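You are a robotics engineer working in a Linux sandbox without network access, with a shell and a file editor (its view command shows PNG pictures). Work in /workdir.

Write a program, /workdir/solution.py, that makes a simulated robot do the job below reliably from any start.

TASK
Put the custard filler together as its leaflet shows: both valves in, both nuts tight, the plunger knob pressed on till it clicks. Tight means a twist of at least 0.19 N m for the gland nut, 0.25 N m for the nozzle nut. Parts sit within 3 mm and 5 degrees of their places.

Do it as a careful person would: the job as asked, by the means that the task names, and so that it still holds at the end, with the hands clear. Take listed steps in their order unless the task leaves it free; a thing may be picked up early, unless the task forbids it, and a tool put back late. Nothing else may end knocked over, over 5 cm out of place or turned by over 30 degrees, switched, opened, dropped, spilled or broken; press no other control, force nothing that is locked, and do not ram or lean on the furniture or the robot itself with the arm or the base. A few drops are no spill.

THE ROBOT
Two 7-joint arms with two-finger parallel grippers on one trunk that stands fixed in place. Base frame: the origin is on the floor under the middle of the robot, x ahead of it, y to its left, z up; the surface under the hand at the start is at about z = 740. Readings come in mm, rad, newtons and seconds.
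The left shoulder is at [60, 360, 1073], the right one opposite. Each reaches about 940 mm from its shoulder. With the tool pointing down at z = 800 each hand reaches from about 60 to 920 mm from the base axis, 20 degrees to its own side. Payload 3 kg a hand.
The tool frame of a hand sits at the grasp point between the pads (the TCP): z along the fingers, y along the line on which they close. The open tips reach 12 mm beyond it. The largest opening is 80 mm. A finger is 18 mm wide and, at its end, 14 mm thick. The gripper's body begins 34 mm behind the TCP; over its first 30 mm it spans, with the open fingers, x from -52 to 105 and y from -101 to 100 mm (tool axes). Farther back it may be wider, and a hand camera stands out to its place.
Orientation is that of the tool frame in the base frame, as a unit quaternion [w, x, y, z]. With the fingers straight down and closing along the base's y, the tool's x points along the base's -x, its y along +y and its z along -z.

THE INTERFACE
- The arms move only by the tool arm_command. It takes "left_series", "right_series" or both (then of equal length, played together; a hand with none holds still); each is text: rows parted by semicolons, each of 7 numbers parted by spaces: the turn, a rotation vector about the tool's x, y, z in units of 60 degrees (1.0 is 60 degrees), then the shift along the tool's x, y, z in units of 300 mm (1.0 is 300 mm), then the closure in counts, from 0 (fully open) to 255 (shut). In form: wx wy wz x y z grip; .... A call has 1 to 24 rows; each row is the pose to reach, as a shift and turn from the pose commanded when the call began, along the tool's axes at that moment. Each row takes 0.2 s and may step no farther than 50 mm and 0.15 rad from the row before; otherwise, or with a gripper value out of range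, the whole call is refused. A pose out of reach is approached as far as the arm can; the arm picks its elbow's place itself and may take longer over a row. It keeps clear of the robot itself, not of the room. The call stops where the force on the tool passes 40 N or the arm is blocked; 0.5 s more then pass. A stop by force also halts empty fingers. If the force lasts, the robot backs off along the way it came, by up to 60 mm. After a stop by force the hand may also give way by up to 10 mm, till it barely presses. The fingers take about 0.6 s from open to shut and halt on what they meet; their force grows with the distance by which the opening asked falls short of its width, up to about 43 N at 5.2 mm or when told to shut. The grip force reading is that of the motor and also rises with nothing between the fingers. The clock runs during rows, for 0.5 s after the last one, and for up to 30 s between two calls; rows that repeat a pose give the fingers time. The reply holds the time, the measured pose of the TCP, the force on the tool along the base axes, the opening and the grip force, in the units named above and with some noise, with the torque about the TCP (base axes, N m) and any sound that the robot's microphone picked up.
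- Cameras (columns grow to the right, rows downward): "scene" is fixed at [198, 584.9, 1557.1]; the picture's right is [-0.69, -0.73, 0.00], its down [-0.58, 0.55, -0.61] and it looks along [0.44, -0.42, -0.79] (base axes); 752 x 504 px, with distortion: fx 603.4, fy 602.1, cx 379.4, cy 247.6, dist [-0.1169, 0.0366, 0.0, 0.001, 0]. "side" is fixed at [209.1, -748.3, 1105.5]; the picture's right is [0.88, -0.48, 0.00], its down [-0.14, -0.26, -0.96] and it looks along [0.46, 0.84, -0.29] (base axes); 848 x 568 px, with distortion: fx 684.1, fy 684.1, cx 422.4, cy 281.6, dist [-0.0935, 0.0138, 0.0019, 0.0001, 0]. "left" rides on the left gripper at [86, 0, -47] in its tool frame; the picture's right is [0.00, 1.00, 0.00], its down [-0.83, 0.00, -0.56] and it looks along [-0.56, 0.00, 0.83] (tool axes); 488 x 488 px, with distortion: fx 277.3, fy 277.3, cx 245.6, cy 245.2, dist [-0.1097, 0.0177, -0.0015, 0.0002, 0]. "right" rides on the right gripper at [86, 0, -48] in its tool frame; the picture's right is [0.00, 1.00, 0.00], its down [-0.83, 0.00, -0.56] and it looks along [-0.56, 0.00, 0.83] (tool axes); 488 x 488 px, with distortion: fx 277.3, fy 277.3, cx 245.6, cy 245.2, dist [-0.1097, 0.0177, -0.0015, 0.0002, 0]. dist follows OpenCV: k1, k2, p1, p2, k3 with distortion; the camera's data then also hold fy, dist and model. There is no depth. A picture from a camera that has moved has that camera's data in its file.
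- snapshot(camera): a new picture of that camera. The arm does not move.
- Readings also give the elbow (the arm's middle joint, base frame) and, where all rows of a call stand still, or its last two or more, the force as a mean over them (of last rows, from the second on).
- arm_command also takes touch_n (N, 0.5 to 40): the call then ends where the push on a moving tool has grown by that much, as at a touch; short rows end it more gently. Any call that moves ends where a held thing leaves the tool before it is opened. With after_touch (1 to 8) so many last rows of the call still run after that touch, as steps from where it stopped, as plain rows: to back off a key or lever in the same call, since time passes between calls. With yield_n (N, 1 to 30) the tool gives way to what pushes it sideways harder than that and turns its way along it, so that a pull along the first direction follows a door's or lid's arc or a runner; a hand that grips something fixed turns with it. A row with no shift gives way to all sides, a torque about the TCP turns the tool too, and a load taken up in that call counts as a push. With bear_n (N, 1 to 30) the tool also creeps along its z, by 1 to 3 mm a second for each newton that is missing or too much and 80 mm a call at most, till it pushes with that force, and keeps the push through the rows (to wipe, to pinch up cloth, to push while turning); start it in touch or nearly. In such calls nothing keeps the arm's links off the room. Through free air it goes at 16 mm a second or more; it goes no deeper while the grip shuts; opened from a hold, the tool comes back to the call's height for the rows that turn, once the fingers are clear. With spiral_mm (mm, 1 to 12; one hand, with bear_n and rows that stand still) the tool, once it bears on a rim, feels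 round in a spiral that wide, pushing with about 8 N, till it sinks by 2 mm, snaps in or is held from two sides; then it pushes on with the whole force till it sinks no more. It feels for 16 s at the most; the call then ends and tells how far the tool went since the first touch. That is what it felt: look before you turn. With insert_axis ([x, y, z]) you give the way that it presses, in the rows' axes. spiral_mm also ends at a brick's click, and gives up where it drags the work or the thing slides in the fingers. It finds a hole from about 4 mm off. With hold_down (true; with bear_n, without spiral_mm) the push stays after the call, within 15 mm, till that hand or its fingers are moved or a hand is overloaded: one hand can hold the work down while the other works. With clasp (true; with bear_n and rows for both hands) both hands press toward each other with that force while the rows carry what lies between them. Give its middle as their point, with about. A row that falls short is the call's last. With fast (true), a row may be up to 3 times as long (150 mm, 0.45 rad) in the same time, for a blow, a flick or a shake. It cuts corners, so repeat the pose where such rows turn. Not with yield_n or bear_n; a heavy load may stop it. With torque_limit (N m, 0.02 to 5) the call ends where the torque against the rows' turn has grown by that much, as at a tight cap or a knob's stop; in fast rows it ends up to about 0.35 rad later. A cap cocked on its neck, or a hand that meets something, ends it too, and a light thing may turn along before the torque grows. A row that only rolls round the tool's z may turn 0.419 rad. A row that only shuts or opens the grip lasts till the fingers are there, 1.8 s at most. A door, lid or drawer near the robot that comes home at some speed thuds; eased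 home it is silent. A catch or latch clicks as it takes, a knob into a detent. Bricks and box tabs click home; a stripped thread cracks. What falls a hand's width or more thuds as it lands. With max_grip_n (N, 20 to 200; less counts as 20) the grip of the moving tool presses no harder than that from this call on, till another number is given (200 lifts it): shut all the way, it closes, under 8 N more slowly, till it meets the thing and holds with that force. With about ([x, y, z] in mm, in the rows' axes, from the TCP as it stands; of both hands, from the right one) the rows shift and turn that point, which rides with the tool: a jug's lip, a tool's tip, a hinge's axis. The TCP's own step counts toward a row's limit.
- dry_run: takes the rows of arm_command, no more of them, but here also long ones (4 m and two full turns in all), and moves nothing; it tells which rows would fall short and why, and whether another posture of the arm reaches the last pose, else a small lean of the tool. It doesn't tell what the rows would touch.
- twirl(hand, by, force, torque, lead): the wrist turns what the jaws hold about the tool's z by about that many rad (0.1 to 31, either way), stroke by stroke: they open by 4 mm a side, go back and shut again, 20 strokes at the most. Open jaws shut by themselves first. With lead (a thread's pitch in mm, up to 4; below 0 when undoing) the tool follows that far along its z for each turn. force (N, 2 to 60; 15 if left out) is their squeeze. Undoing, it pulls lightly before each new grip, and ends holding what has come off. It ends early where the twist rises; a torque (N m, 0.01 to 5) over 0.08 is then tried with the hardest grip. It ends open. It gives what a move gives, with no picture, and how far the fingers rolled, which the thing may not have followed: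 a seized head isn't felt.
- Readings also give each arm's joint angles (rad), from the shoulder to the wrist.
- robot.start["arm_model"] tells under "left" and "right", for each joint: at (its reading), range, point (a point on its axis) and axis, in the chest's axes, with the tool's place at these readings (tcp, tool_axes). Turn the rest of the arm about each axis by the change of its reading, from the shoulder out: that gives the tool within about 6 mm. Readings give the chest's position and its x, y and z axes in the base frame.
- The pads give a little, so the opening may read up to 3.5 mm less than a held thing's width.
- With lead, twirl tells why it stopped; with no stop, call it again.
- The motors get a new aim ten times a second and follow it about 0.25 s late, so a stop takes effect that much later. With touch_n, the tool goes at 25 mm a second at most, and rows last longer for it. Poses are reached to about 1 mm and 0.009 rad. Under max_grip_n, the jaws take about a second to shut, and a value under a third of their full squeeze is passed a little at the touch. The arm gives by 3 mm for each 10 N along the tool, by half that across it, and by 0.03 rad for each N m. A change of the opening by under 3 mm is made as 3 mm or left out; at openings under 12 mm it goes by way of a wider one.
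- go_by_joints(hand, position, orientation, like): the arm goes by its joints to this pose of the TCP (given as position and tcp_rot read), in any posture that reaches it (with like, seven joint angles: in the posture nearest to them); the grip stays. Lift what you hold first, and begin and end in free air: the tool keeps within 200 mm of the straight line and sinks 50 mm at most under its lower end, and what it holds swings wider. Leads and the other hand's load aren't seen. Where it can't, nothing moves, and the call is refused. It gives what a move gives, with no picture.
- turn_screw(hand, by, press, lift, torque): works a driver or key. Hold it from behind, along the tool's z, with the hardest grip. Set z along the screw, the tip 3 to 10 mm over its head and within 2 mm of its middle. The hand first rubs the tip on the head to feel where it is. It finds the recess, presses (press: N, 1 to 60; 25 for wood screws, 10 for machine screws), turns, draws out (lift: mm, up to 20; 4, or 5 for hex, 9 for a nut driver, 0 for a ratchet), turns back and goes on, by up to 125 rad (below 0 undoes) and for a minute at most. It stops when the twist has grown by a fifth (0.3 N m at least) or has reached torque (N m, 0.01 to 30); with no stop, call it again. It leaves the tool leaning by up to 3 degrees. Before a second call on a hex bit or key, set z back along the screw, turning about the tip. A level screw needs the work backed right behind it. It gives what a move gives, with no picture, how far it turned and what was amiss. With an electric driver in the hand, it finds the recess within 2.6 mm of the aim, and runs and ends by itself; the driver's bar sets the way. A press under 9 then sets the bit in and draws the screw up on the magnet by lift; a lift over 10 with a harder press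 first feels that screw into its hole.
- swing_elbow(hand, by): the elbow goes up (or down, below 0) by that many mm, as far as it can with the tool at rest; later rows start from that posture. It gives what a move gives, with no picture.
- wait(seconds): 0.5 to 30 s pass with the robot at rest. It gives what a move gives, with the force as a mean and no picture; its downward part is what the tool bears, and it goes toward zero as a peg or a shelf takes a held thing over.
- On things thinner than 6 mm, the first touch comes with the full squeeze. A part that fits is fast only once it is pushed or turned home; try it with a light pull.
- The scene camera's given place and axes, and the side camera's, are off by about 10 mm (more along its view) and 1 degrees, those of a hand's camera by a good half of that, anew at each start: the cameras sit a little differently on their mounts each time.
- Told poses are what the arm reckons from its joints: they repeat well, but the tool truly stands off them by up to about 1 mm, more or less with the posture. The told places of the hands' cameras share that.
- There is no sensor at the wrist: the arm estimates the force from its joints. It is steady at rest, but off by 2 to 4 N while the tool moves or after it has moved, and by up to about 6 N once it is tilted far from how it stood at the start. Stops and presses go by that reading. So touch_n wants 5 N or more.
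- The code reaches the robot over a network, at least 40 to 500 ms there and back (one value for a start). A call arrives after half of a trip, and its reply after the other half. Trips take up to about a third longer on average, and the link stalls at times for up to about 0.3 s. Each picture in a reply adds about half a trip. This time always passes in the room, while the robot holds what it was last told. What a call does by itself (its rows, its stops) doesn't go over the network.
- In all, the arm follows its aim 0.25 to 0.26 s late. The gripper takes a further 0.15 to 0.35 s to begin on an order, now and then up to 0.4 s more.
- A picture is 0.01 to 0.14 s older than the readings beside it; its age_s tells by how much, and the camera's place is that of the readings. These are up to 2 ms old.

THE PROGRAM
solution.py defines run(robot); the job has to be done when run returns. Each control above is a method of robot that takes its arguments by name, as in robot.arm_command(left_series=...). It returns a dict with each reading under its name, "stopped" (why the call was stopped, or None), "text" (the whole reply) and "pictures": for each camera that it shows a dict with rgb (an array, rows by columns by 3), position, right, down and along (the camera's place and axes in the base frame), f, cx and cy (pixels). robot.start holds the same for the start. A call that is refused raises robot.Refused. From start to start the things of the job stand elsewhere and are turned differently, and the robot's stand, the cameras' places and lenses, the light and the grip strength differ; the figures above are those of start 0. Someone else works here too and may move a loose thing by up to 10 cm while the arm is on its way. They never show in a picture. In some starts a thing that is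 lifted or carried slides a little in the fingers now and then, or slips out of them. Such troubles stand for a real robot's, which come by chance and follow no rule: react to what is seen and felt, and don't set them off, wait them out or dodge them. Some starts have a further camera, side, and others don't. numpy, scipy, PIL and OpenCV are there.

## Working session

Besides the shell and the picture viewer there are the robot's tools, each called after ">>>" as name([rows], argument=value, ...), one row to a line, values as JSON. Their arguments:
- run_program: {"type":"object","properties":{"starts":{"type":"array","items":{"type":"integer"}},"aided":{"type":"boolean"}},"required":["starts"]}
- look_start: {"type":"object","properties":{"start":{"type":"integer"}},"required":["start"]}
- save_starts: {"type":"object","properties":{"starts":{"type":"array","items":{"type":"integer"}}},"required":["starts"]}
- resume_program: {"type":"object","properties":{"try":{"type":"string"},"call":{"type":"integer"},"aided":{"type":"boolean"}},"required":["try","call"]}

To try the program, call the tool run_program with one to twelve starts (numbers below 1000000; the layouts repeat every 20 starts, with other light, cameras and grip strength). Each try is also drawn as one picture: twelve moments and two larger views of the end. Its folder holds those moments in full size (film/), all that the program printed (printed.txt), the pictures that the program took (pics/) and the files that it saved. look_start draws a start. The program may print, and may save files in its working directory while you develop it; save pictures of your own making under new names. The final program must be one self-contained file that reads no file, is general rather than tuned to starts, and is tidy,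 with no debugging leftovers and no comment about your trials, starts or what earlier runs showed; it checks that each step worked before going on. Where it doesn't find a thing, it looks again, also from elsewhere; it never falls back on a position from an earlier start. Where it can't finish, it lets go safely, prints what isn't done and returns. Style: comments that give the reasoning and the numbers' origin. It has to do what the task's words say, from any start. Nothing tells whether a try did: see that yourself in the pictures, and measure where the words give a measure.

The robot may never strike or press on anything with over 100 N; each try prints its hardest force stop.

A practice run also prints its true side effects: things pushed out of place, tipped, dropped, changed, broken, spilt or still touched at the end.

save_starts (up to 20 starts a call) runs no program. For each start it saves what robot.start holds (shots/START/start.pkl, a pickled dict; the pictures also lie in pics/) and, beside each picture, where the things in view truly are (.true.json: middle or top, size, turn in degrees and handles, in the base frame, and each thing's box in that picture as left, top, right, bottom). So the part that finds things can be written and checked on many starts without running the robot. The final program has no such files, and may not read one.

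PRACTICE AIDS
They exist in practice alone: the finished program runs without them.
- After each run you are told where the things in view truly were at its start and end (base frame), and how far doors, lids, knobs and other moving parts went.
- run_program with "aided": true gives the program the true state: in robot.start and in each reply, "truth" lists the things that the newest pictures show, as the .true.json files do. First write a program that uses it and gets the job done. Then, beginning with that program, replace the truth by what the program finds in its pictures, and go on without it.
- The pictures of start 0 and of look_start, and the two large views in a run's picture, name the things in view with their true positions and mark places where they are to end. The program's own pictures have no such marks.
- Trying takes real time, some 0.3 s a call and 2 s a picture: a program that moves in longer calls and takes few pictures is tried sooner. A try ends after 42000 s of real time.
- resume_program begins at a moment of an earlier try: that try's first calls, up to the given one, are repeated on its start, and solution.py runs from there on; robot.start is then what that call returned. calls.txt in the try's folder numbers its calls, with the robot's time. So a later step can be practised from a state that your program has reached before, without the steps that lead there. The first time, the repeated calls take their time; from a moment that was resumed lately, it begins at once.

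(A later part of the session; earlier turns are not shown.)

```bash
cd /workdir && cat src/40_arm.py src/50_scene.py
```

```text
# ---------------------------------------------------------------- arms

OPEN = 80.0
ROWS = 23  # in one call; they then turn by less than half a turn
FORCE_STOP = 40.0
STIFFNESS = 3.3  # N for each mm that the arm gives along the tool, at the most
GRIP_FORCE = 32  # the pads then slip on a nut at about 0.5 N m, which also keeps its thread from harm


class Trouble(Exception):
    """Something went otherwise than planned, so the step has to be taken up afresh."""


class Kinematics:
    def __init__(self, model, chest, sign):
        self.sign, self.zero = sign, np.array(model["at"])
        self.points, self.hinges = carry(chest, model["point"]), unit(model["axis"]) @ chest[:3, :3].T
        self.tool = chest @ pose(model["tcp"], np.array(model["tool_axes"]).T)
        self.low, self.high = np.array(model["range"]).T + [[0.12], [-0.12]]
        self.low[3] = 0.8  # the arm is fully stretched with its elbow at 0.47; this spares 10 mm

    def azimuth(self, places):
        reach = places - self.points[0]
        return np.arctan2(reach[..., 1], reach[..., 0])

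    def forward(self, joints):
        """The tool's place and axes, and each joint's place and hinge, for rows of joint angles."""
        axes, place = np.tile(np.eye(3), (len(joints), 1, 1)), np.zeros((len(joints), 3))
        points, hinges = [], []
        for point, hinge, angle in zip(self.points, self.hinges, (joints - self.zero).T):
            points.append(place + axes @ point)
            hinges.append(axes @ hinge)
            axes = axes @ turn(angle[:, None] * hinge)
            place = points[-1] - axes @ point
        return place + axes @ self.tool[:3, 3], axes @ self.tool[:3, :3], np.stack(points, 1), np.stack(hinges, 1)

    def solve(self, frames):
        """Joint angles for some tool poses, with the elbow up (damped least squares).

        Also gives their strain: 0 far from the joints' ends, about 1 at one, infinite out of reach.
        """
        azimuth = self.azimuth(frames[:, :3, 3])
        roll = self.sign * (tool_angles(frames)[:, 0] - azimuth)
        middle = (self.low[6] + self.high[6]) / 2
        joints = np.tile([0, 0.4, 0, 1.8, 0, 1.0, 0], (len(frames), 1))
        joints[:, 0], joints[:, 6] = -self.sign * azimuth, middle + wrap(roll - middle)
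        for _ in range(16):
            place, axes, points, hinges = self.forward(joints)
            error = np.c_[(frames[:, :3, 3] - place) / 300, rotvec(frames[:, :3, :3] @ axes.swapaxes(1, 2))]
            slopes = np.dstack([np.cross(hinges, place[:, None] - points) / 300, hinges])
            step = (slopes @ np.linalg.solve(slopes.swapaxes(1, 2) @ slopes + 0.002 * np.eye(6), error[..., None]))
            joints = np.clip(joints + step[..., 0].clip(-0.4, 0.4), self.low, self.high)
        strain = (ramp(np.minimum(joints - self.low, self.high - joints), 0.5, 0) ** 2).sum(1)
        strain += ramp(np.abs(joints[:, 4]), 1.0, 2.0)  # a far-turned forearm is near the wrist's flip
        return joints, np.where(np.linalg.norm(error, axis=1) < 0.004, strain, np.inf)

    def balls(self, joints):
        """Centres and radii of balls round the wrist and the forearm."""
        place, axes, points, _ = self.forward(joints)
        flange = [place - back * axes[:, :, 2] for back in (135, 180, 225)]
        forearm = [points[:, 5] + share * (points[:, 3] - points[:, 5]) for share in (0, 0.25, 0.5)]
        return np.stack(flange + forearm, 1), np.array([50, 55, 60, 85, 75, 70])


class Arm:
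    def __init__(self, rig, side):
        start = rig.robot.start
        self.rig, self.side, self.sign = rig, side, 1 if side == "left" else -1
        chest = pose(start["chest position"], np.array(start["chest axes"]).T)
        self.kinematics = Kinematics(start["arm_model"][side], chest, self.sign)
        self.camera = Camera()
        self.aim = self.pose  # as last commanded; a push bends the arm away from it
        self.opening, self.parked = OPEN, False
        self.load = self.held = None  # the thing in the fingers, and its pose in the tool frame
        self.load_width, self.misses = 0.0, 0  # misses: how often the load has landed beside its seat

    def read(self, name):
        return np.array(self.rig.reply[f"{self.side}_{name}"], float)

    @property
    def pose(self):
        return pose(self.read("position"), Rotation.from_quat(np.roll(self.read("tcp_rot"), -1)).as_matrix())

    @property
    def width(self):
        return float(self.read("width"))

    @property
    def push(self):
        """How hard the hand bears down on what is under it."""
        return self.read("contact_force")[2]

    def look(self):
        picture = self.rig.robot.snapshot(camera=self.side)["pictures"][self.side]
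        return View(self.camera, picture, self.pose, self.width)

    def series(self, frames):
        steps = inverse(self.aim) @ np.array(frames)
        rows = np.c_[rotvec(steps[:, :3, :3]) / (60 * DEG), steps[:, :3, 3] / 300]
        grip = round(255 * (1 - self.opening / OPEN))
        return {self.side + "_series": "; ".join(" ".join(f"{v:.5f}" for v in row) + f" {grip}" for row in rows)}

    def play(self, frames, **options):
        """Lead the tool through some poses. Returns why it stopped early, if it did."""
        for first in range(0, len(frames), ROWS):
            rows = frames[first:first + ROWS]
            stop = self.rig.command(**self.series(rows), max_grip_n=GRIP_FORCE, **options)["stopped"]
            self.aim = self.pose if stop else rows[-1]
            if self.load:
                self.load.pose = self.pose @ self.held
                if self.width < self.load_width - 3 or "left the tool" in (stop or ""):
                    name, self.load.lost, self.load = self.load.shape.name, True, None
                    raise Trouble(f"the {name} slipped out of the fingers")
            if stop:
                return stop
        return None

    def line(self, start, goal, step, swing=None):
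        """Poses along a straight line. The heading turns by swing, or else the shorter way."""
        angles, way = tool_angles(start), goal[:3, 3] - start[:3, 3]
        change = wrap(tool_angles(goal) - angles)
        if swing is not None:
            change[0] = swing + wrap(change[0] - swing)
        count = max(1, math.ceil(np.linalg.norm(way) / step), math.ceil(np.abs(change).sum() / 0.13))
        shares = np.arange(1, count + 1) / count
        return np.array([pose(start[:3, 3] + k * way, tool_axes(*(angles + k * change))) for k in shares])

    def swing(self, goal):
        """About how far the heading has to turn to a goal, so that the last joint stays in range."""
        roll = self.kinematics.solve(goal[None])[0][0, 6] - self.read("joint angles")[6]
        return self.sign * roll + self.kinematics.azimuth(goal[:3, 3]) - self.kinematics.azimuth(self.read("position"))

    def reaches(self, frames):
        return np.isfinite(self.kinematics.solve(np.array(frames))[1])

    def drawn_in(self, frame, reach):
        """A pose moved toward the shoulder till it is that near, and up to 40 mm more if out of reach."""
        out = (frame[:3, 3] - self.kinematics.points[0]) * (1, 1, 0)
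        frames = [shifted(frame, unit(out) * (min(0, reach - np.linalg.norm(out)) - k)) for k in range(0, 50, 10)]
        return frames[self.reaches(frames).argmax()]

    def course(self, start, goal):
        """A level path between two poses. Far out, the tool can only turn after coming nearer."""
        path = self.line(start, goal, 40, self.swing(goal))
        if self.reaches(path).all():
            return path
        first, last = self.drawn_in(start, 650), self.drawn_in(goal, 650)
        legs = (start, first, 40), (first, last, 40, self.swing(last)), (last, goal, 40)
        return np.vstack([self.line(*leg) for leg in legs])

    def sweep(self, path):
        """Follow a path through free air, as far as a dry run finds it in reach."""
        for first in range(0, len(path), ROWS - 1):
            rows = path[first:first + ROWS - 1]
            verdict = self.rig.robot.dry_run(**self.series(rows))["text"]
            stop = verdict if "fall short" in verdict else self.play([*rows, rows[-1]])
            if stop:
                raise Trouble(stop)

    def creep(self, goal, step=4.0):
        """Go slowly in a straight line, up to a touch. Returns whether something was touched.

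        Readings jump by some newtons in motion, so a touch counts once it comes again on the spot.
        """
        last = np.full(3, np.inf)
        while self.play(self.line(self.aim, goal, step), touch_n=10):
            if np.linalg.norm(self.pose[:3, 3] - last) < 2:
                return True
            last = self.pose[:3, 3]
        return False

    def bear(self, floor, force, until=lambda: False):
        """Go straight down to a height, or until the hand pushes with some force; then ease off.

        From the first touch on it goes in short, still steps. Returns the height that it got to.
        """
        limit = min(self.push + force, FORCE_STOP - 2)
        self.play(self.line(self.aim, shifted(self.aim, UP * (floor - self.pose[2, 3])), 1.3), touch_n=8)
        for _ in range(40):
            step = min(3, (limit - self.push) / STIFFNESS, self.pose[2, 3] - floor)
            if step < 0.5 or until() or self.play([shifted(self.aim, -UP * step * k) for k in (0.5, 1, 1, 1)]):
                break
        height = self.pose[2, 3]
        self.rise(max(0, height - self.aim[2, 3]), 3)
        return height

    def settle(self, goal):
        """A move ends up to 1 mm off its aim; a second, short one takes most of that out."""
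        for _ in range(2):
            self.aim, miss = self.pose, inverse(self.pose) @ goal
            if np.linalg.norm(miss[:3, 3]) + 50 * np.linalg.norm(rotvec(miss[:3, :3])) > 0.5:
                self.play([*self.line(self.aim, goal, 4), goal])

    def rise(self, by, step=8.0):
        self.play(self.line(self.aim, shifted(self.aim, UP * by), step))

    def set_opening(self, opening):
        """Move the fingers, and let go of what they hold. A change by under 3 mm would be left out."""
        self.load = None
        if abs(opening - self.opening) >= 3:
            self.opening = min(opening, OPEN)
            self.play([self.aim] * 3)

    def boxes(self):
        """The hand as it is, with a box round its load."""
        boxes = hand_boxes(self.width, BODY_MARGIN)
        if self.load:
            points = carry(self.held, self.load.shape.hull)
            boxes = np.vstack([boxes, [[points.min(0), points.max(0)]]])
        return boxes


class Rig:
    """The robot, with its latest readings and all that it has heard."""

    def __init__(self, robot):
        self.robot, self.reply, self.sounds = robot, robot.start, []
        self.arms = [Arm(self, side) for side in ("left", "right")]

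    def command(self, **arguments):
        self.reply = self.robot.arm_command(**arguments)
        self.sounds += [line for line in self.reply["text"].splitlines() if line.startswith("heard")]
        return self.reply


# ---------------------------------------------------------------- the table and what is on it

BODY_MARGIN = 1.0  # the gripper's body is known less exactly than its fingertips
LEAST_GAP = 1.5
FAR_GAP = 30.0  # gaps are not measured beyond this
MOVED_BY = 100.0  # how far someone may shift a thing unseen
CLOTH_HEIGHT = 55.0  # of a crumpled napkin; taken for anything unknown that covers the table


def box_gaps(frames, boxes, points):
    """For each tool pose, the least distance between the tool's boxes and some points."""
    frames, boxes = frames.astype(np.float32), boxes.astype(np.float32)
    local = (points.astype(np.float32) - frames[:, None, :3, 3]) @ frames[:, :3, :3]
    low, high = boxes[:, 0].min(0) - FAR_GAP, boxes[:, 1].max(0) + FAR_GAP
    which, index = np.nonzero((local[..., 2] < high[2]) & (local[..., 0] > low[0]) & (np.abs(local[..., 1]) < high[1]))
    near, gaps = local[which, index].T.copy(), np.full(len(frames), FAR_GAP ** 2, np.float32)
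    squares = [sum(np.maximum(np.maximum(a - p, p - b), 0) ** 2 for p, a, b in zip(near, *bounds)) for bounds in boxes]
    np.minimum.at(gaps, which, np.min(squares, axis=0))
    return np.sqrt(gaps)


class Scene:
    def __init__(self, views, cameras):
        self.base = find_base(views, cameras=cameras)
        self.leaflet = find_leaflet(views, [self.base])
        self.furniture = [self.leaflet, *find_boards(views, [self.base, self.leaflet])]
        self.top, self.covered = find_table(views)
        self.parts, self.mounted = [], []
        x, y, z = np.moveaxis(within(self.leaflet.pose, PLAN + UP * TABLE), -1, 0)
        known = (np.abs(x) < 290) & (z < 30) | (np.abs(within(self.base.pose, PLAN)[..., :2]) < (170, 110)).all(2)
        cloth = cv2.erode(self.covered & cv2.erode(self.top, disc(20)) & ~known, disc(16))[::2, ::2]
        self.cloth = PLAN[::2, ::2][cloth > 0] + UP * (TABLE + CLOTH_HEIGHT)
        in_reach = np.hypot(PLAN[..., 0] - 60, np.abs(PLAN[..., 1]) - 360) < 920  # of a shoulder
        self.area = cv2.dilate(self.top, disc(8)) * (1 - 0.65 * self.covered) * in_reach

    def things(self, *without):
        return [t for t in (self.base, *self.furniture, *self.parts) if t not in without and not t.lost]

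    def ground(self, points, margin=0.0):
        """The height of the table or board under each point."""
        boards = [(np.abs(within(t.pose, points)[..., :2]) < BOARD_HALF + margin).all(-1)
                  for t in self.furniture if t.shape is BOARD]
        return TABLE + BOARD.height * np.any(boards, axis=0)

    def obstacles(self, place, reach, *without):
        """Points on all that stands within reach of a place."""
        points = np.vstack([self.cloth] + [carry(t.pose, t.shape.cloud) for t in self.things(*without)])
        return points[np.linalg.norm(points[:, :2] - place[:2], axis=1) < reach]

    def gaps(self, frames, boxes, obstacles):
        """How far the hand stays from the obstacles and the table at each pose."""
        tips = corners(boxes) @ frames[:, :3, :3].swapaxes(1, 2)
        tips += frames[:, None, :3, 3]
        gaps = np.minimum((tips[..., 2] - self.ground(tips, 2)).min(1), FAR_GAP)
        near = gaps > 0
        if near.any():
            obstacles = obstacles[obstacles[:, 2] > tips[near, :, 2].min() - FAR_GAP]
            gaps[near] = np.minimum(gaps[near], box_gaps(frames[near], boxes, obstacles))
        return gaps

    def strain(self, arm, frames, *without):
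        """The arm's strain at each pose; infinite also where the wrist or forearm would touch."""
        joints, strain = arm.kinematics.solve(frames)
        centres, radii = arm.kinematics.balls(joints)
        tall = self.obstacles(frames[0, :3, 3], np.inf, *without)
        gaps = cKDTree(tall[tall[:, 2] > TABLE + 25][::3]).query(centres, distance_upper_bound=100)[0]
        gaps = np.minimum(gaps, centres[..., 2] - TABLE - BOARD.height) - radii
        return np.where(gaps.min(1) > 5, strain, np.inf)

    def passable(self, arm, path):
        """Whether a path clears everything, also if someone has shifted one of the tall things."""
        boxes = arm.boxes()
        tips = corners(boxes) @ path[:, :3, :3].swapaxes(1, 2) + path[:, None, :3, 3]
        for thing in self.things(arm.load, *self.furniture):
            near = np.linalg.norm(tips[..., :2] - thing.middle[:2], axis=2) < thing.shape.size + MOVED_BY
            if (near & (tips[..., 2] < carry(thing.pose, thing.shape.cloud)[:, 2].max() + 12)).any():
                return False
        return self.gaps(path, boxes, self.obstacles(path[0, :3, 3], np.inf, arm.load)).min() > 20

    def find(self, shape, views, levels, area=1):
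        """The best guess for a part that rests at one of some heights above the table."""
        others = self.things()
        part = search(shape, views, others, self.area * area, levels)
        # Shadows can pull a fit a few degrees askew; on level ground the true tilt is known.
        level = np.ptp(self.ground(carry(part.pose, shape.cloud))) == 0
        for tilt in np.array([0, 180, *[LYING[shape]] * int(level)]) * DEG:
            if abs(tilt - part.tilt) < 4.5 * DEG and part.match:
                pivot, change = carry(part.pose, shape.thickest), unit(np.cross(UP, part.axis)) * (tilt - part.tilt)
                part.pose = pose(pivot, turn(change)) @ pose(-pivot) @ part.pose
                refine(part, best_views(views, part.middle, 6, others), others, (3, 3, 1, 0.0001, 0.0001, 1))
        return part

    def move(self, thing, frame):
        """Note a thing's new pose. What is mounted on the base goes with it."""
        for part in self.mounted if thing is self.base else ():
            part.pose = frame @ inverse(thing.pose) @ part.pose
        thing.pose = frame

    @contextlib.contextmanager
    def supposing(self, thing, frame):
        before, thing.pose = thing.pose, frame
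        yield
        thing.pose = before

    def free_spots(self, near, count=5):
        """Places on bare, level wood with the most room round them, close to a given one."""
        taken = self.covered | (self.top == 0)
        points = np.vstack([carry(t.pose, t.shape.pieces[0].rings[:, :3] if t.shape is BOARD else t.shape.cloud)
                            for t in self.things()])
        cells = ((points[:, :2] - PLAN[0, 0, :2]) / CELL).round().astype(int)
        taken[tuple(cells[((cells >= 0) & (cells < taken.shape)).all(1)].T)] = 1
        room = cv2.distanceTransform(np.uint8(taken == 0), cv2.DIST_L2, 5) * CELL
        merit = np.minimum(room, 75) - np.linalg.norm((PLAN[..., :2] - near) * (0.15, 0.07), axis=2)
        places = [PLAN[cell] for cell in peaks(merit, 100, count) if room[cell] > 40]
        return [place + UP * self.ground(place) for place in places]
```

```bash
cd /workdir && cat src/55_plan.py && sed -n 1,250p src/60_job.py
```

```text
# ---------------------------------------------------------------- grasps

# Where each part can be gripped: from and to what height, and the diameter there.
GRIPS = {VALVE: [(9, 33, 11.5), (2, 7.5, 24.7)], NOZZLE: [(52, 77, 8.2), (10.5, 25, 23.4)],
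         NOZZLE_NUT: [(0.5, 16.5, 46.4)], PLUNGER: [(68, 99, 11.7), (20, 50, 11.7), (3, 18, 25.8)],
         GLAND_NUT: [(0.5, 16.5, 46.2)], COLLAR: [(0.5, 14.5, 24.6)], KNOB: [(18, 28, 43.1)],
         HOPPER: [(100, 131, 57.8)], LID: [(11.5, 27.5, 19.3), (6.5, 11.5, 58.9)]}
LEANS = np.r_[0, np.outer((10, 20, 30, 40, 50, 58, 66, 74, 90, 105, 120, 135, 150, 162), (-1, 1)).ravel(), 180] * DEG
PAD_MIDDLE, PAD_HALF = np.array([0, 0, 2.0]), np.array([9.0, 10.0])
PICK_PLAY, RELEASE_PLAY = (16.0, 9.0), 8.0  # how much wider than the part the fingers open

Grasp = collections.namedtuple("Grasp", "cost lean pose width")  # pose: of the tool in the part's frame
Plan = collections.namedtuple("Plan", "cost arm grasp frame opening")


def spins(step=15):
    return np.array([pose(axes=turn(UP * angle * DEG)) for angle in np.arange(0, 360, step)])


def grip_pose(height, lean, across=0.0):
    """The tool in a part's frame, leaning against its axis, with the pads' middle at some height."""
    axes = tool_axes(0, lean)
    return pose((across, 0, height) - axes @ PAD_MIDDLE, axes)


@functools.cache
def grasps(shape, zone, lean, fine=1):
    """Ways to hold a part by one zone at one lean, with its axis between the pads; the best first."""
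    low, high, width = zone
    ways = []
    heights = np.arange(high + 6, low - 4, -(high - low) / 7 / fine)
    for across, height in itertools.product(np.arange(-9, 9.1, 3 / fine), heights):
        frame = grip_pose(height, lean, across)
        # The hold is the length of the line of contact, which counts less near a pad's border.
        contact = within(frame, UP * np.arange(low, high, 0.5)[:, None]) - PAD_MIDDLE
        hold = 0.5 * ramp((PAD_HALF - np.abs(contact[:, ::2])).min(1), 0, 4).sum()
        if hold > 3:
            ways.append(Grasp(12 / min(hold, 13) + 0.01 * abs(across) + 1.5 * min(abs(lean), 1), lean, frame, width))
    gaps = box_gaps(np.array([way.pose for way in ways]), hand_boxes(width + 4, BODY_MARGIN), shape.cloud)
    return sorted((way for way, gap in zip(ways, gaps) if gap >= LEAST_GAP), key=lambda way: way.cost)


def levelled(frame):
    """A part's pose, turned about its own axis so that its y is level."""
    across = unit(np.cross(UP, frame[:3, 2]) + (0, 1e-6, 0))
    return pose(frame[:3, 3], Rotation.from_matrix(
        np.column_stack([np.cross(across, frame[:3, 2]), across, frame[:3, 2]])).as_matrix())


def tightness(gaps):
    """The cost of passing close by something."""
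    return np.where(gaps >= LEAST_GAP, 3 / np.maximum(gaps, LEAST_GAP) + ramp(gaps, 12, 0), np.inf)


class Site:
    """A pose at which a part is picked up or put down, with the costs of the hand's ways round it."""

    def __init__(self, scene, arm, part, frame, drops=(0,)):
        self.scene, self.arm, self.part, self.drops = scene, arm, part, np.array(drops)
        self.frames = levelled(frame) @ spins()
        self.obstacles = scene.obstacles(carry(frame, part.shape.middle), 230, part)
        self.everything = np.vstack([self.obstacles, carry(frame, part.shape.cloud)])

    def strains(self, tools):
        """Costs for each of some tool poses in the part's frame and each spin, there and 100 mm higher."""
        frames = (self.frames @ np.array(tools)[:, None]).reshape(-1, 4, 4)
        costs = np.full(len(frames), np.inf)
        # The fingers have to point downward and close about level.
        usable = (frames[:, 2, 2] < -0.25) & (np.abs(frames[:, 2, 1]) < 0.5)
        if usable.any():
            low = frames[usable]
            strain = self.scene.strain(self.arm, np.vstack([low, shifted(low, UP * 100)]), self.part)
            costs[usable] = strain.reshape(2, -1).max(0) + 1 + low[:, 2, 2] + np.abs(low[:, 2, 1])
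            costs[usable] += 0.05 * np.abs(wrap(tool_angles(low)[:, 0] - self.arm.kinematics.azimuth(low[:, :3, 3])))
        return costs.reshape(len(tools), -1)

    def open_above(self, frame, boxes):
        """Whether the hand can come straight down to a pose, or has to pass something that overhangs."""
        way = np.array([shifted(frame, UP * lift) for lift in (8, 16, 28, 44, 64)])
        return box_gaps(way, boxes, self.everything).min() > 0.5

    def best(self, tool, opening, strains):
        """The cost, tool pose and height of letting go for the best spin of one grasp."""
        usable = np.isfinite(strains)
        frames, boxes = self.frames[usable] @ tool, hand_boxes(opening, BODY_MARGIN)
        best = np.inf, None, None
        for drop in self.drops if usable.any() else ():
            gaps = self.scene.gaps(shifted(frames, UP * drop), boxes, self.obstacles)
            costs = strains[usable] + tightness(gaps) + 0.4 * drop
            if costs.min() < best[0] and self.open_above(shifted(frames[costs.argmin()], UP * drop), boxes):
                best = costs.min(), frames[costs.argmin()], drop
            if gaps.max() > 4:
                break
        return best


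def plan_transfer(scene, arms, part, target, drops=(0,)):
    """The best way for an arm to take a part from where it rests to a target pose, or None."""
    kinds = list(itertools.product(GRIPS[part.shape], LEANS))
    typical = [grip_pose((low + high) / 2, lean) for (low, high, _), lean in kinds]
    faces = [part.pose]
    if part.shape is COLLAR:  # it fits either way up
        faces.append(part.pose @ pose(UP * COLLAR.height, turn((math.pi, 0, 0))))
    options = []
    for arm, face in itertools.product(arms, faces):
        sites = Site(scene, arm, part, face), Site(scene, arm, part, target, drops)
        for kind, *strains in zip(kinds, *(site.strains(typical) for site in sites)):
            least = sum(strain.min() for strain in strains)
            if np.isfinite(least):
                options += [(way.cost + least, way, sites, strains) for way in grasps(part.shape, *kind)]
    best = Plan(np.inf, None, None, None, None)
    for least, way, (source, goal), (picking, placing) in sorted(options, key=lambda option: option[0]):
        if least + 1 >= best.cost:
            break
        for penalty, play in enumerate(PICK_PLAY):
            cost, frame, _ = source.best(way.pose, way.width + play, picking)
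            cost += way.cost + penalty
            if cost + placing.min() < best.cost:
                cost += goal.best(way.pose, way.width + RELEASE_PLAY, placing)[0]
                if cost < best.cost:
                    best = Plan(cost, source.arm, way, frame, way.width + play)
                break
    return best if best.arm else None


def plan_strokes(scene, arms, nut, seat):
    """The arm, the grasp, and the first angle and the span of the best stroke round a nut; or None.

    The nozzle's tip has to pass beside the palm, so the hand leans on its nut, and then the
    barrel leaves it as little as 10 degrees to turn in when it has to lean that way for reach.
    """
    step = 2
    frames = seat @ spins(step)
    obstacles = scene.obstacles(seat[:3, 3], 170, nut)
    core = scene.obstacles(seat[:3, 3], 20, nut)  # stands the same way to the hand at any angle
    best = np.inf, None
    for lean in np.array([0, 10, -10, 20, -22, -26, -30, -36, -44]) * DEG:
        if 1.5 * abs(lean) + 3 > best[0]:
            break
        strains = [scene.strain(arm, frames @ grip_pose(12, lean), nut) for arm in arms]
        reached = np.isfinite(strains).any(0)
        for way in grasps(nut.shape, GRIPS[nut.shape][0], lean, 2) if reached.any() else ():
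            boxes = hand_boxes(way.width + RELEASE_PLAY, BODY_MARGIN)
            if way.cost + 2 > best[0] or scene.gaps(frames[:1] @ way.pose, boxes, core)[0] < LEAST_GAP:
                continue
            gaps = np.zeros(len(frames))
            gaps[reached] = scene.gaps(frames[reached] @ way.pose, boxes, obstacles)
            for arm, strain in zip(arms, strains):
                costs = np.tile(strain + 0.5 * tightness(gaps), 2)
                for span in (8, 10, 12, 14, 18, 24, 32, 44, 60, 80, 104, 136):
                    worst = np.lib.stride_tricks.sliding_window_view(costs, span // step + 1).max(1)
                    cost = way.cost + worst.min() + 120 / span
                    if cost < best[0]:
                        best = cost, (arm, way, (worst.argmin() * step + span) * DEG, span * DEG)
    return best[1]


# ---------------------------------------------------------------- the job

INLET, BARREL, OUTLET = -82.0, 0.0, 82.0  # along the base
THREAD_LEAD = 2.0

# The leaflet's steps. A part goes in at a port. Heights are those of its foot above the table: rest
# is where it stops under its push (N), and home where it ends after its finish. Where the fingers
# have no room, it may be let go from one of the drops above its rest.
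Step = collections.namedtuple("Step", "shape port rest home push drops finish", defaults=((0,), None))
STEPS = (
    Step(VALVE, INLET, 48.3, 48.3, 20, (0, 3, 6, 9), "press"),
    Step(VALVE, OUTLET, 48.3, 48.3, 20, (0, 3, 6, 9), "press"),
    Step(NOZZLE, OUTLET, 63.6, 63.6, 10),
    Step(NOZZLE_NUT, OUTLET, 66.5, 60.5, 8, (0, 3, 6, 9), "screw"),
    Step(PLUNGER, BARREL, 48.3, 48.3, 12, (0, 4, 8)),
    Step(GLAND_NUT, BARREL, 107.4, 101.5, 8, (0, 3), "screw"),
    Step(COLLAR, BARREL, 118.5, 118.5, 8, (0, 3, 6)),
    Step(KNOB, BARREL, 134.7, 133.7, 10, (0,), "press"),
    Step(HOPPER, INLET, 49.7, 49.7, 18),
    Step(LID, INLET, 174.5, 174.5, 16))
# How far above its rest a part may stop and still be in its port, rather than on the rim.
PROUD = collections.defaultdict(lambda: 2.5, {VALVE: 18, KNOB: 5})
# Where to try next, along and across the pads, after landing on a rim. The ports leave about 1.5 mm of play.
ASIDES = np.array([(0, 0), (2.2, 0), (-2.2, 0), (0, 1.8), (0, -1.8), (4, 0), (-4, 0)])
TIPPING = {LID: (68,), KNOB: (100,)}  # let go at these tilts, they tip over toward upright
TWIST = 0.42  # N m; the larger twist asked for is 0.25, and the reading is off by up to 0.15

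# Camera places (x, y to the arm's side), headings (to that side) and pitches that cover the table.
SURVEY = ((560, 500, -90, -25), (720, 400, -150, -25), (600, 280, -90, -25), (690, 90, -130, -25),
          (480, 100, -40, -20), (480, 330, 0, -10))
SURVEY_HEIGHT = 1100.0  # the fingertips then pass over the leaflet, the tallest thing
CAMERA_PLACE, CAMERA_LOOK = np.array([86, 0, -47.0]), unit([-0.563, 0, 0.826])  # in the tool frame
LAID_OUT, FALLEN = (0, 10), (0, 10, 21, 48)  # parts rest on table or board; fallen ones also on the base
MOST_MOVES, MOST_REPEATS = 60, 9  # for one step, and of one kind of trouble in it


def lookout(place, distance, heading, pitch):
    """The tool pose at which the camera looks at a place from a distance."""
    axes = tool_axes(heading, pitch)
    return pose(place - axes @ (CAMERA_PLACE + distance * CAMERA_LOOK), axes)


def believable(thing, views=6):
    """Whether a match is good enough. Bright steel mirrors the table and never matches as well as paint."""
    return thing.match > (0.45 if thing.shape in (NOZZLE, PLUNGER) else 0.55) * views / (views + 0.3)


def apart(one, other, at=(0, 0, 0)):
    """The distance between two poses at a point of theirs, and the angle between their z axes."""
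    return np.linalg.norm(carry(one, at) - carry(other, at)), math.acos(min(1, one[:3, 2] @ other[:3, 2]))


class Job:
    def __init__(self, robot):
        self.rig, self.scene = Rig(robot), None
        self.arms = self.rig.arms
        self.done = {}  # the part that each finished step has used
        self.set_aside = []
        self.rest = None  # where the part in hand is to be put down, if not in its seat
        self.turned = collections.defaultdict(float)  # how far each nut has been screwed on

    def note(self, *words):  # dev
        pass  # dev
    # dev
    def seat(self, step, height):
        return self.scene.base.pose @ pose((step.port, 0, height))

    # ---- getting about

    def travel(self, arm, goal, descend=True):
        """Go up, across at the lowest height that is safe, and down to the goal (or stay up there)."""
        for other in self.arms:
            if other is not arm and not other.parked:
                self.park(other)
        arm.parked = False
        self.cross(arm, goal, descend)

    def park(self, arm):
        self.cross(arm, pose((470, 540 * arm.sign, 1070), tool_axes(0)))
        arm.parked = True

    def cross(self, arm, goal, descend=True):
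        start = arm.aim = arm.pose
        for height in np.arange(max(start[2, 3], goal[2, 3]), 1160, 10):
            first, last = (arm.drawn_in(shifted(frame, UP * (height - frame[2, 3])), np.inf) for frame in (start, goal))
            across = arm.course(first, last)
            if self.scene is None or self.scene.passable(arm, np.array([first, *across])):
                break
        else:
            raise Trouble("there is no clear way")
        if apart(start, first)[0] > 1:
            arm.sweep(arm.line(start, first, 20))
        arm.sweep(across)
        if descend and apart(last, goal)[0] > 1:
            arm.sweep(arm.line(last, goal, 20))

    # ---- looking

    def survey(self):
        views = []
        for arm in self.arms:
            for x, y, heading, pitch in SURVEY:
                place = np.array([x, y * arm.sign, SURVEY_HEIGHT])
                with contextlib.suppress(Trouble):
                    self.travel(arm, lookout(place, 0, heading * arm.sign * DEG, pitch * DEG))
                views.append(arm.look())
        return views

    def look_round(self, place, distance, arms=None):
        """About three views of a place, from well apart and from above all that may stand there."""
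        frames = np.array([lookout(place, distance + back, heading * DEG, pitch * DEG) for back in (0, 50)
                           for heading in range(0, 360, 15) for pitch in (3, -12, -25)])
        headings, heights, views = tool_angles(frames)[:, 0], frames[:, 2, 3] - TABLE, []
        for arm in arms or sorted(self.arms, key=lambda arm: arm.parked - arm.sign * place[1] / 150):
            gaps = self.scene.gaps(frames, arm.boxes(), self.scene.obstacles(place, np.inf))
            costs = self.scene.strain(arm, frames) + np.where((gaps > 25) & (heights > 195), heights / 100, np.inf)
            while len(views) < 3 and np.isfinite(costs.min()):
                frame, between = frames[costs.argmin()], np.abs(wrap(headings - headings[costs.argmin()]))
                costs += np.where(between < 25 * DEG, np.inf, 3 * ramp(between, 110 * DEG, 25 * DEG))
                with contextlib.suppress(Trouble):
                    self.travel(arm, frame)
                    views.append(arm.look())
            if len(views) > 1:
                break
        return views

    def take_stock(self):
        """Find everything. The base, seen from all round, also tells how the cameras sit."""
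        cameras = [arm.camera for arm in self.arms]
        for _ in range(3):
            for camera in cameras:
                camera.mount = np.eye(4)
            views = self.survey()
            self.scene = Scene(views, cameras)
            for arm in reversed(self.arms):
                views += self.look_round(self.scene.base.middle, 235, [arm])
            self.scene = Scene(views, cameras)
            if believable(self.scene.base):
                break
        else:
            raise Trouble("the filler's base was not found")
        # Plain colours first: once known, they no longer pass for the harder, grey parts.
        for shape in (LID, KNOB, NOZZLE_NUT, COLLAR, VALVE, VALVE, HOPPER, GLAND_NUT, PLUNGER, NOZZLE):
            part = self.hunt(shape, views, LAID_OUT)
            part.lost = not believable(part)
            self.scene.parts.append(part)

    def hunt(self, shape, views, levels):
        """Search the whole table for a part. A doubtful find gets a closer look, which adds to the views."""
        visited = []
        while True:
            part = self.scene.find(shape, views, levels)
            self.note("hunt", shape.name, part.middle, round(part.match, 2)) if part.match < SURE or visited else 0  # dev
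            seen = any(np.linalg.norm(part.middle - place) < 60 for place in visited)
            if seen or len(visited) == 4 or not 0 < part.match < SURE:
                return part
            visited.append(part.middle)
            views += self.look_round(part.middle, 250)

    def find_again(self, thing, step=None):
        """Look for a thing round its last place, then all over the table; with a step, also in its seat."""
        scene, place = self.scene, np.r_[thing.middle[:2], TABLE + 20]
        thing.lost = True
        if thing in scene.mounted:
            scene.mounted.remove(thing)
        views = self.look_round(place, 270)
        for everywhere in (False, True):
            if everywhere:
                views += self.survey() + self.look_round(scene.base.middle, 235)
            if thing is scene.base:
                found = find_base(views, scene.things(*scene.mounted))
            elif step and self.seated(thing, step, views, home=not step.finish):
                found = Thing(thing.shape, self.seat(step, step.rest), match=1.0)
                scene.mounted.append(thing)
            elif everywhere:
                found = self.hunt(thing.shape, views, FALLEN)
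            else:
                found = scene.find(thing.shape, views, FALLEN, np.linalg.norm((PLAN - place)[..., :2], axis=2) < 200)
            self.note("guess", found.middle, round(found.match, 2))  # dev
            if believable(found, min(len(views), 6)):
                thing.lost, thing.confirmed = False, np.linalg.norm(found.middle - thing.middle) < 3
                scene.move(thing, found.pose)
                return
        raise Trouble(f"the {thing.shape.name} is nowhere to be seen")

    def seated(self, part, step, views, home=True):
        """Whether the pictures show a part at home, or at least so far in that it can be brought home."""
        others, seat = self.scene.things(part), self.seat(step, step.home)
        views = best_views(views, carry(seat, UP * (part.shape.height + 16)), 4, others)
        found, lifts = Thing(part.shape, seat), np.outer(np.arange(30), UP)
        match = likeness(found, views, others, lifts) - 0.002 * lifts[:, 2]
        found.pose = shifted(seat, lifts[match.argmax()])
        refine(found, views, others, (0.3, 0.3, 1, 0.01, 0.01, 0.01))
        off = within(seat, found.middle) - part.shape.middle
        if home:
            near = np.linalg.norm(off) < 3 and found.tilt < 5 * DEG
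        else:
            near = np.linalg.norm(off[:2]) < 4 and off[2] < step.rest - step.home + PROUD[part.shape] + 1.5
        self.note("seated", part.shape.name, off, "tilt %.1f match %.2f" % (found.tilt / DEG, likeness(found, views, others)[0]), [v.shot for v in views])  # dev
        return near and likeness(found, views, others)[0] > 0.25

    def follow(self, thing, *views):
        """Fit a resting thing afresh in new pictures; it is lost if they do not bear it out."""
        others = self.scene.things(thing)
        share = sum(view.share(thing, others) for view in views)
        if share < 0.25:
            return
        shifts = np.array(list(itertools.product(*[np.arange(-21, 22, 1.5)] * 2, [0])))
        match = likeness(thing, views, others, shifts) - 0.005 * np.linalg.norm(shifts, axis=1)
        shift, slack = shifts[match.argmax()], (3, 3, 0.05, 0.0005, 0.0005, 0.05)
        if thing is not self.scene.base:  # a small thing's distance shows poorly, so that is kept
            sight = unit(thing.middle - views[0].eye)
            shift, slack = shift - sight * (shift @ sight), (0.15, 0.15, 0.15, 0.001, 0.001, 0.003)
        found = Thing(thing.shape, shifted(thing.pose, shift))
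        refine(found, views, others, slack, (4, 3, 2, 2))
        # Bare wood gives a likeness of 0; glare can bring a true one down to 0.3.
        if np.linalg.norm(shift) < 5 and likeness(found, views, others)[0] > 0.24 * share / (share + 0.3):
            self.scene.move(thing, found.pose)
        elif not thing.confirmed:
            thing.lost = True
            raise Trouble(f"the {thing.shape.name} is not where it was")

    def follow_load(self, arm, view):
        """Fit the pose of the part in the fingers, which may have slid or turned between the pads."""
        part, others, axes = arm.load, self.scene.things(arm.load), arm.pose[:3, :3]
        pivot = UP * within(arm.held, PAD_MIDDLE)[2]
        sight = unit(part.middle - view.eye)
        shifts = np.array(list(itertools.product(*[np.arange(-2, 2.1, 0.5)] * 2))) @ [axes[:, 1], np.cross(axes[:, 1], sight)]
        match = likeness(part, [view], others, shifts) - 0.01 * np.linalg.norm(shifts, axis=1)
        steady = Thing(part.shape, shifted(part.pose, shifts[match.argmax()]))
        refine(steady, [view], others, (0.2, 0.1, 0.1, 0.002, 0.004, 0.002), (3, 2, 2), axes, pivot)
        guesses = []
        shifts = np.array(list(itertools.product(range(-6, 7, 2), [0], range(-6, 15, 2)))) @ axes.T
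        for tilt in np.arange(-20, 21, 5) * DEG:
            guess = Thing(part.shape, arm.pose @ pose(PAD_MIDDLE, turn((0, tilt, 0))) @ pose(-PAD_MIDDLE) @ arm.held)
            match = likeness(guess, [view], others, shifts)
            guesses.append((match.max(), shifted(guess.pose, shifts[match.argmax()])))
        slid = [Thing(part.shape, frame) for _, frame in sorted(guesses, key=lambda guess: -guess[0])[:2]]
        for guess in slid:
            refine(guess, [view], others, (3, 0.1, 3, 0.002, 0.1, 0.002), (5, 3, 2, 2), axes, pivot)
        for guess in (steady, *slid):
            guess.match = likeness(guess, [view], others)[0]
        # One picture tells depth poorly, so a slide is believed only if it fits clearly better.
        margin = 0.03 if arm.misses else 0.05
        best = max(steady, *slid, key=lambda guess: guess.match + margin * (guess is steady))
        self.note('hyp', *[round(g.match, 2) for g in (steady, *slid)]) if max(g.match for g in slid) > steady.match + 0.02 else 0  # dev
        part.pose, part.match, arm.held = best.pose, best.match, inverse(arm.pose) @ best.pose
```

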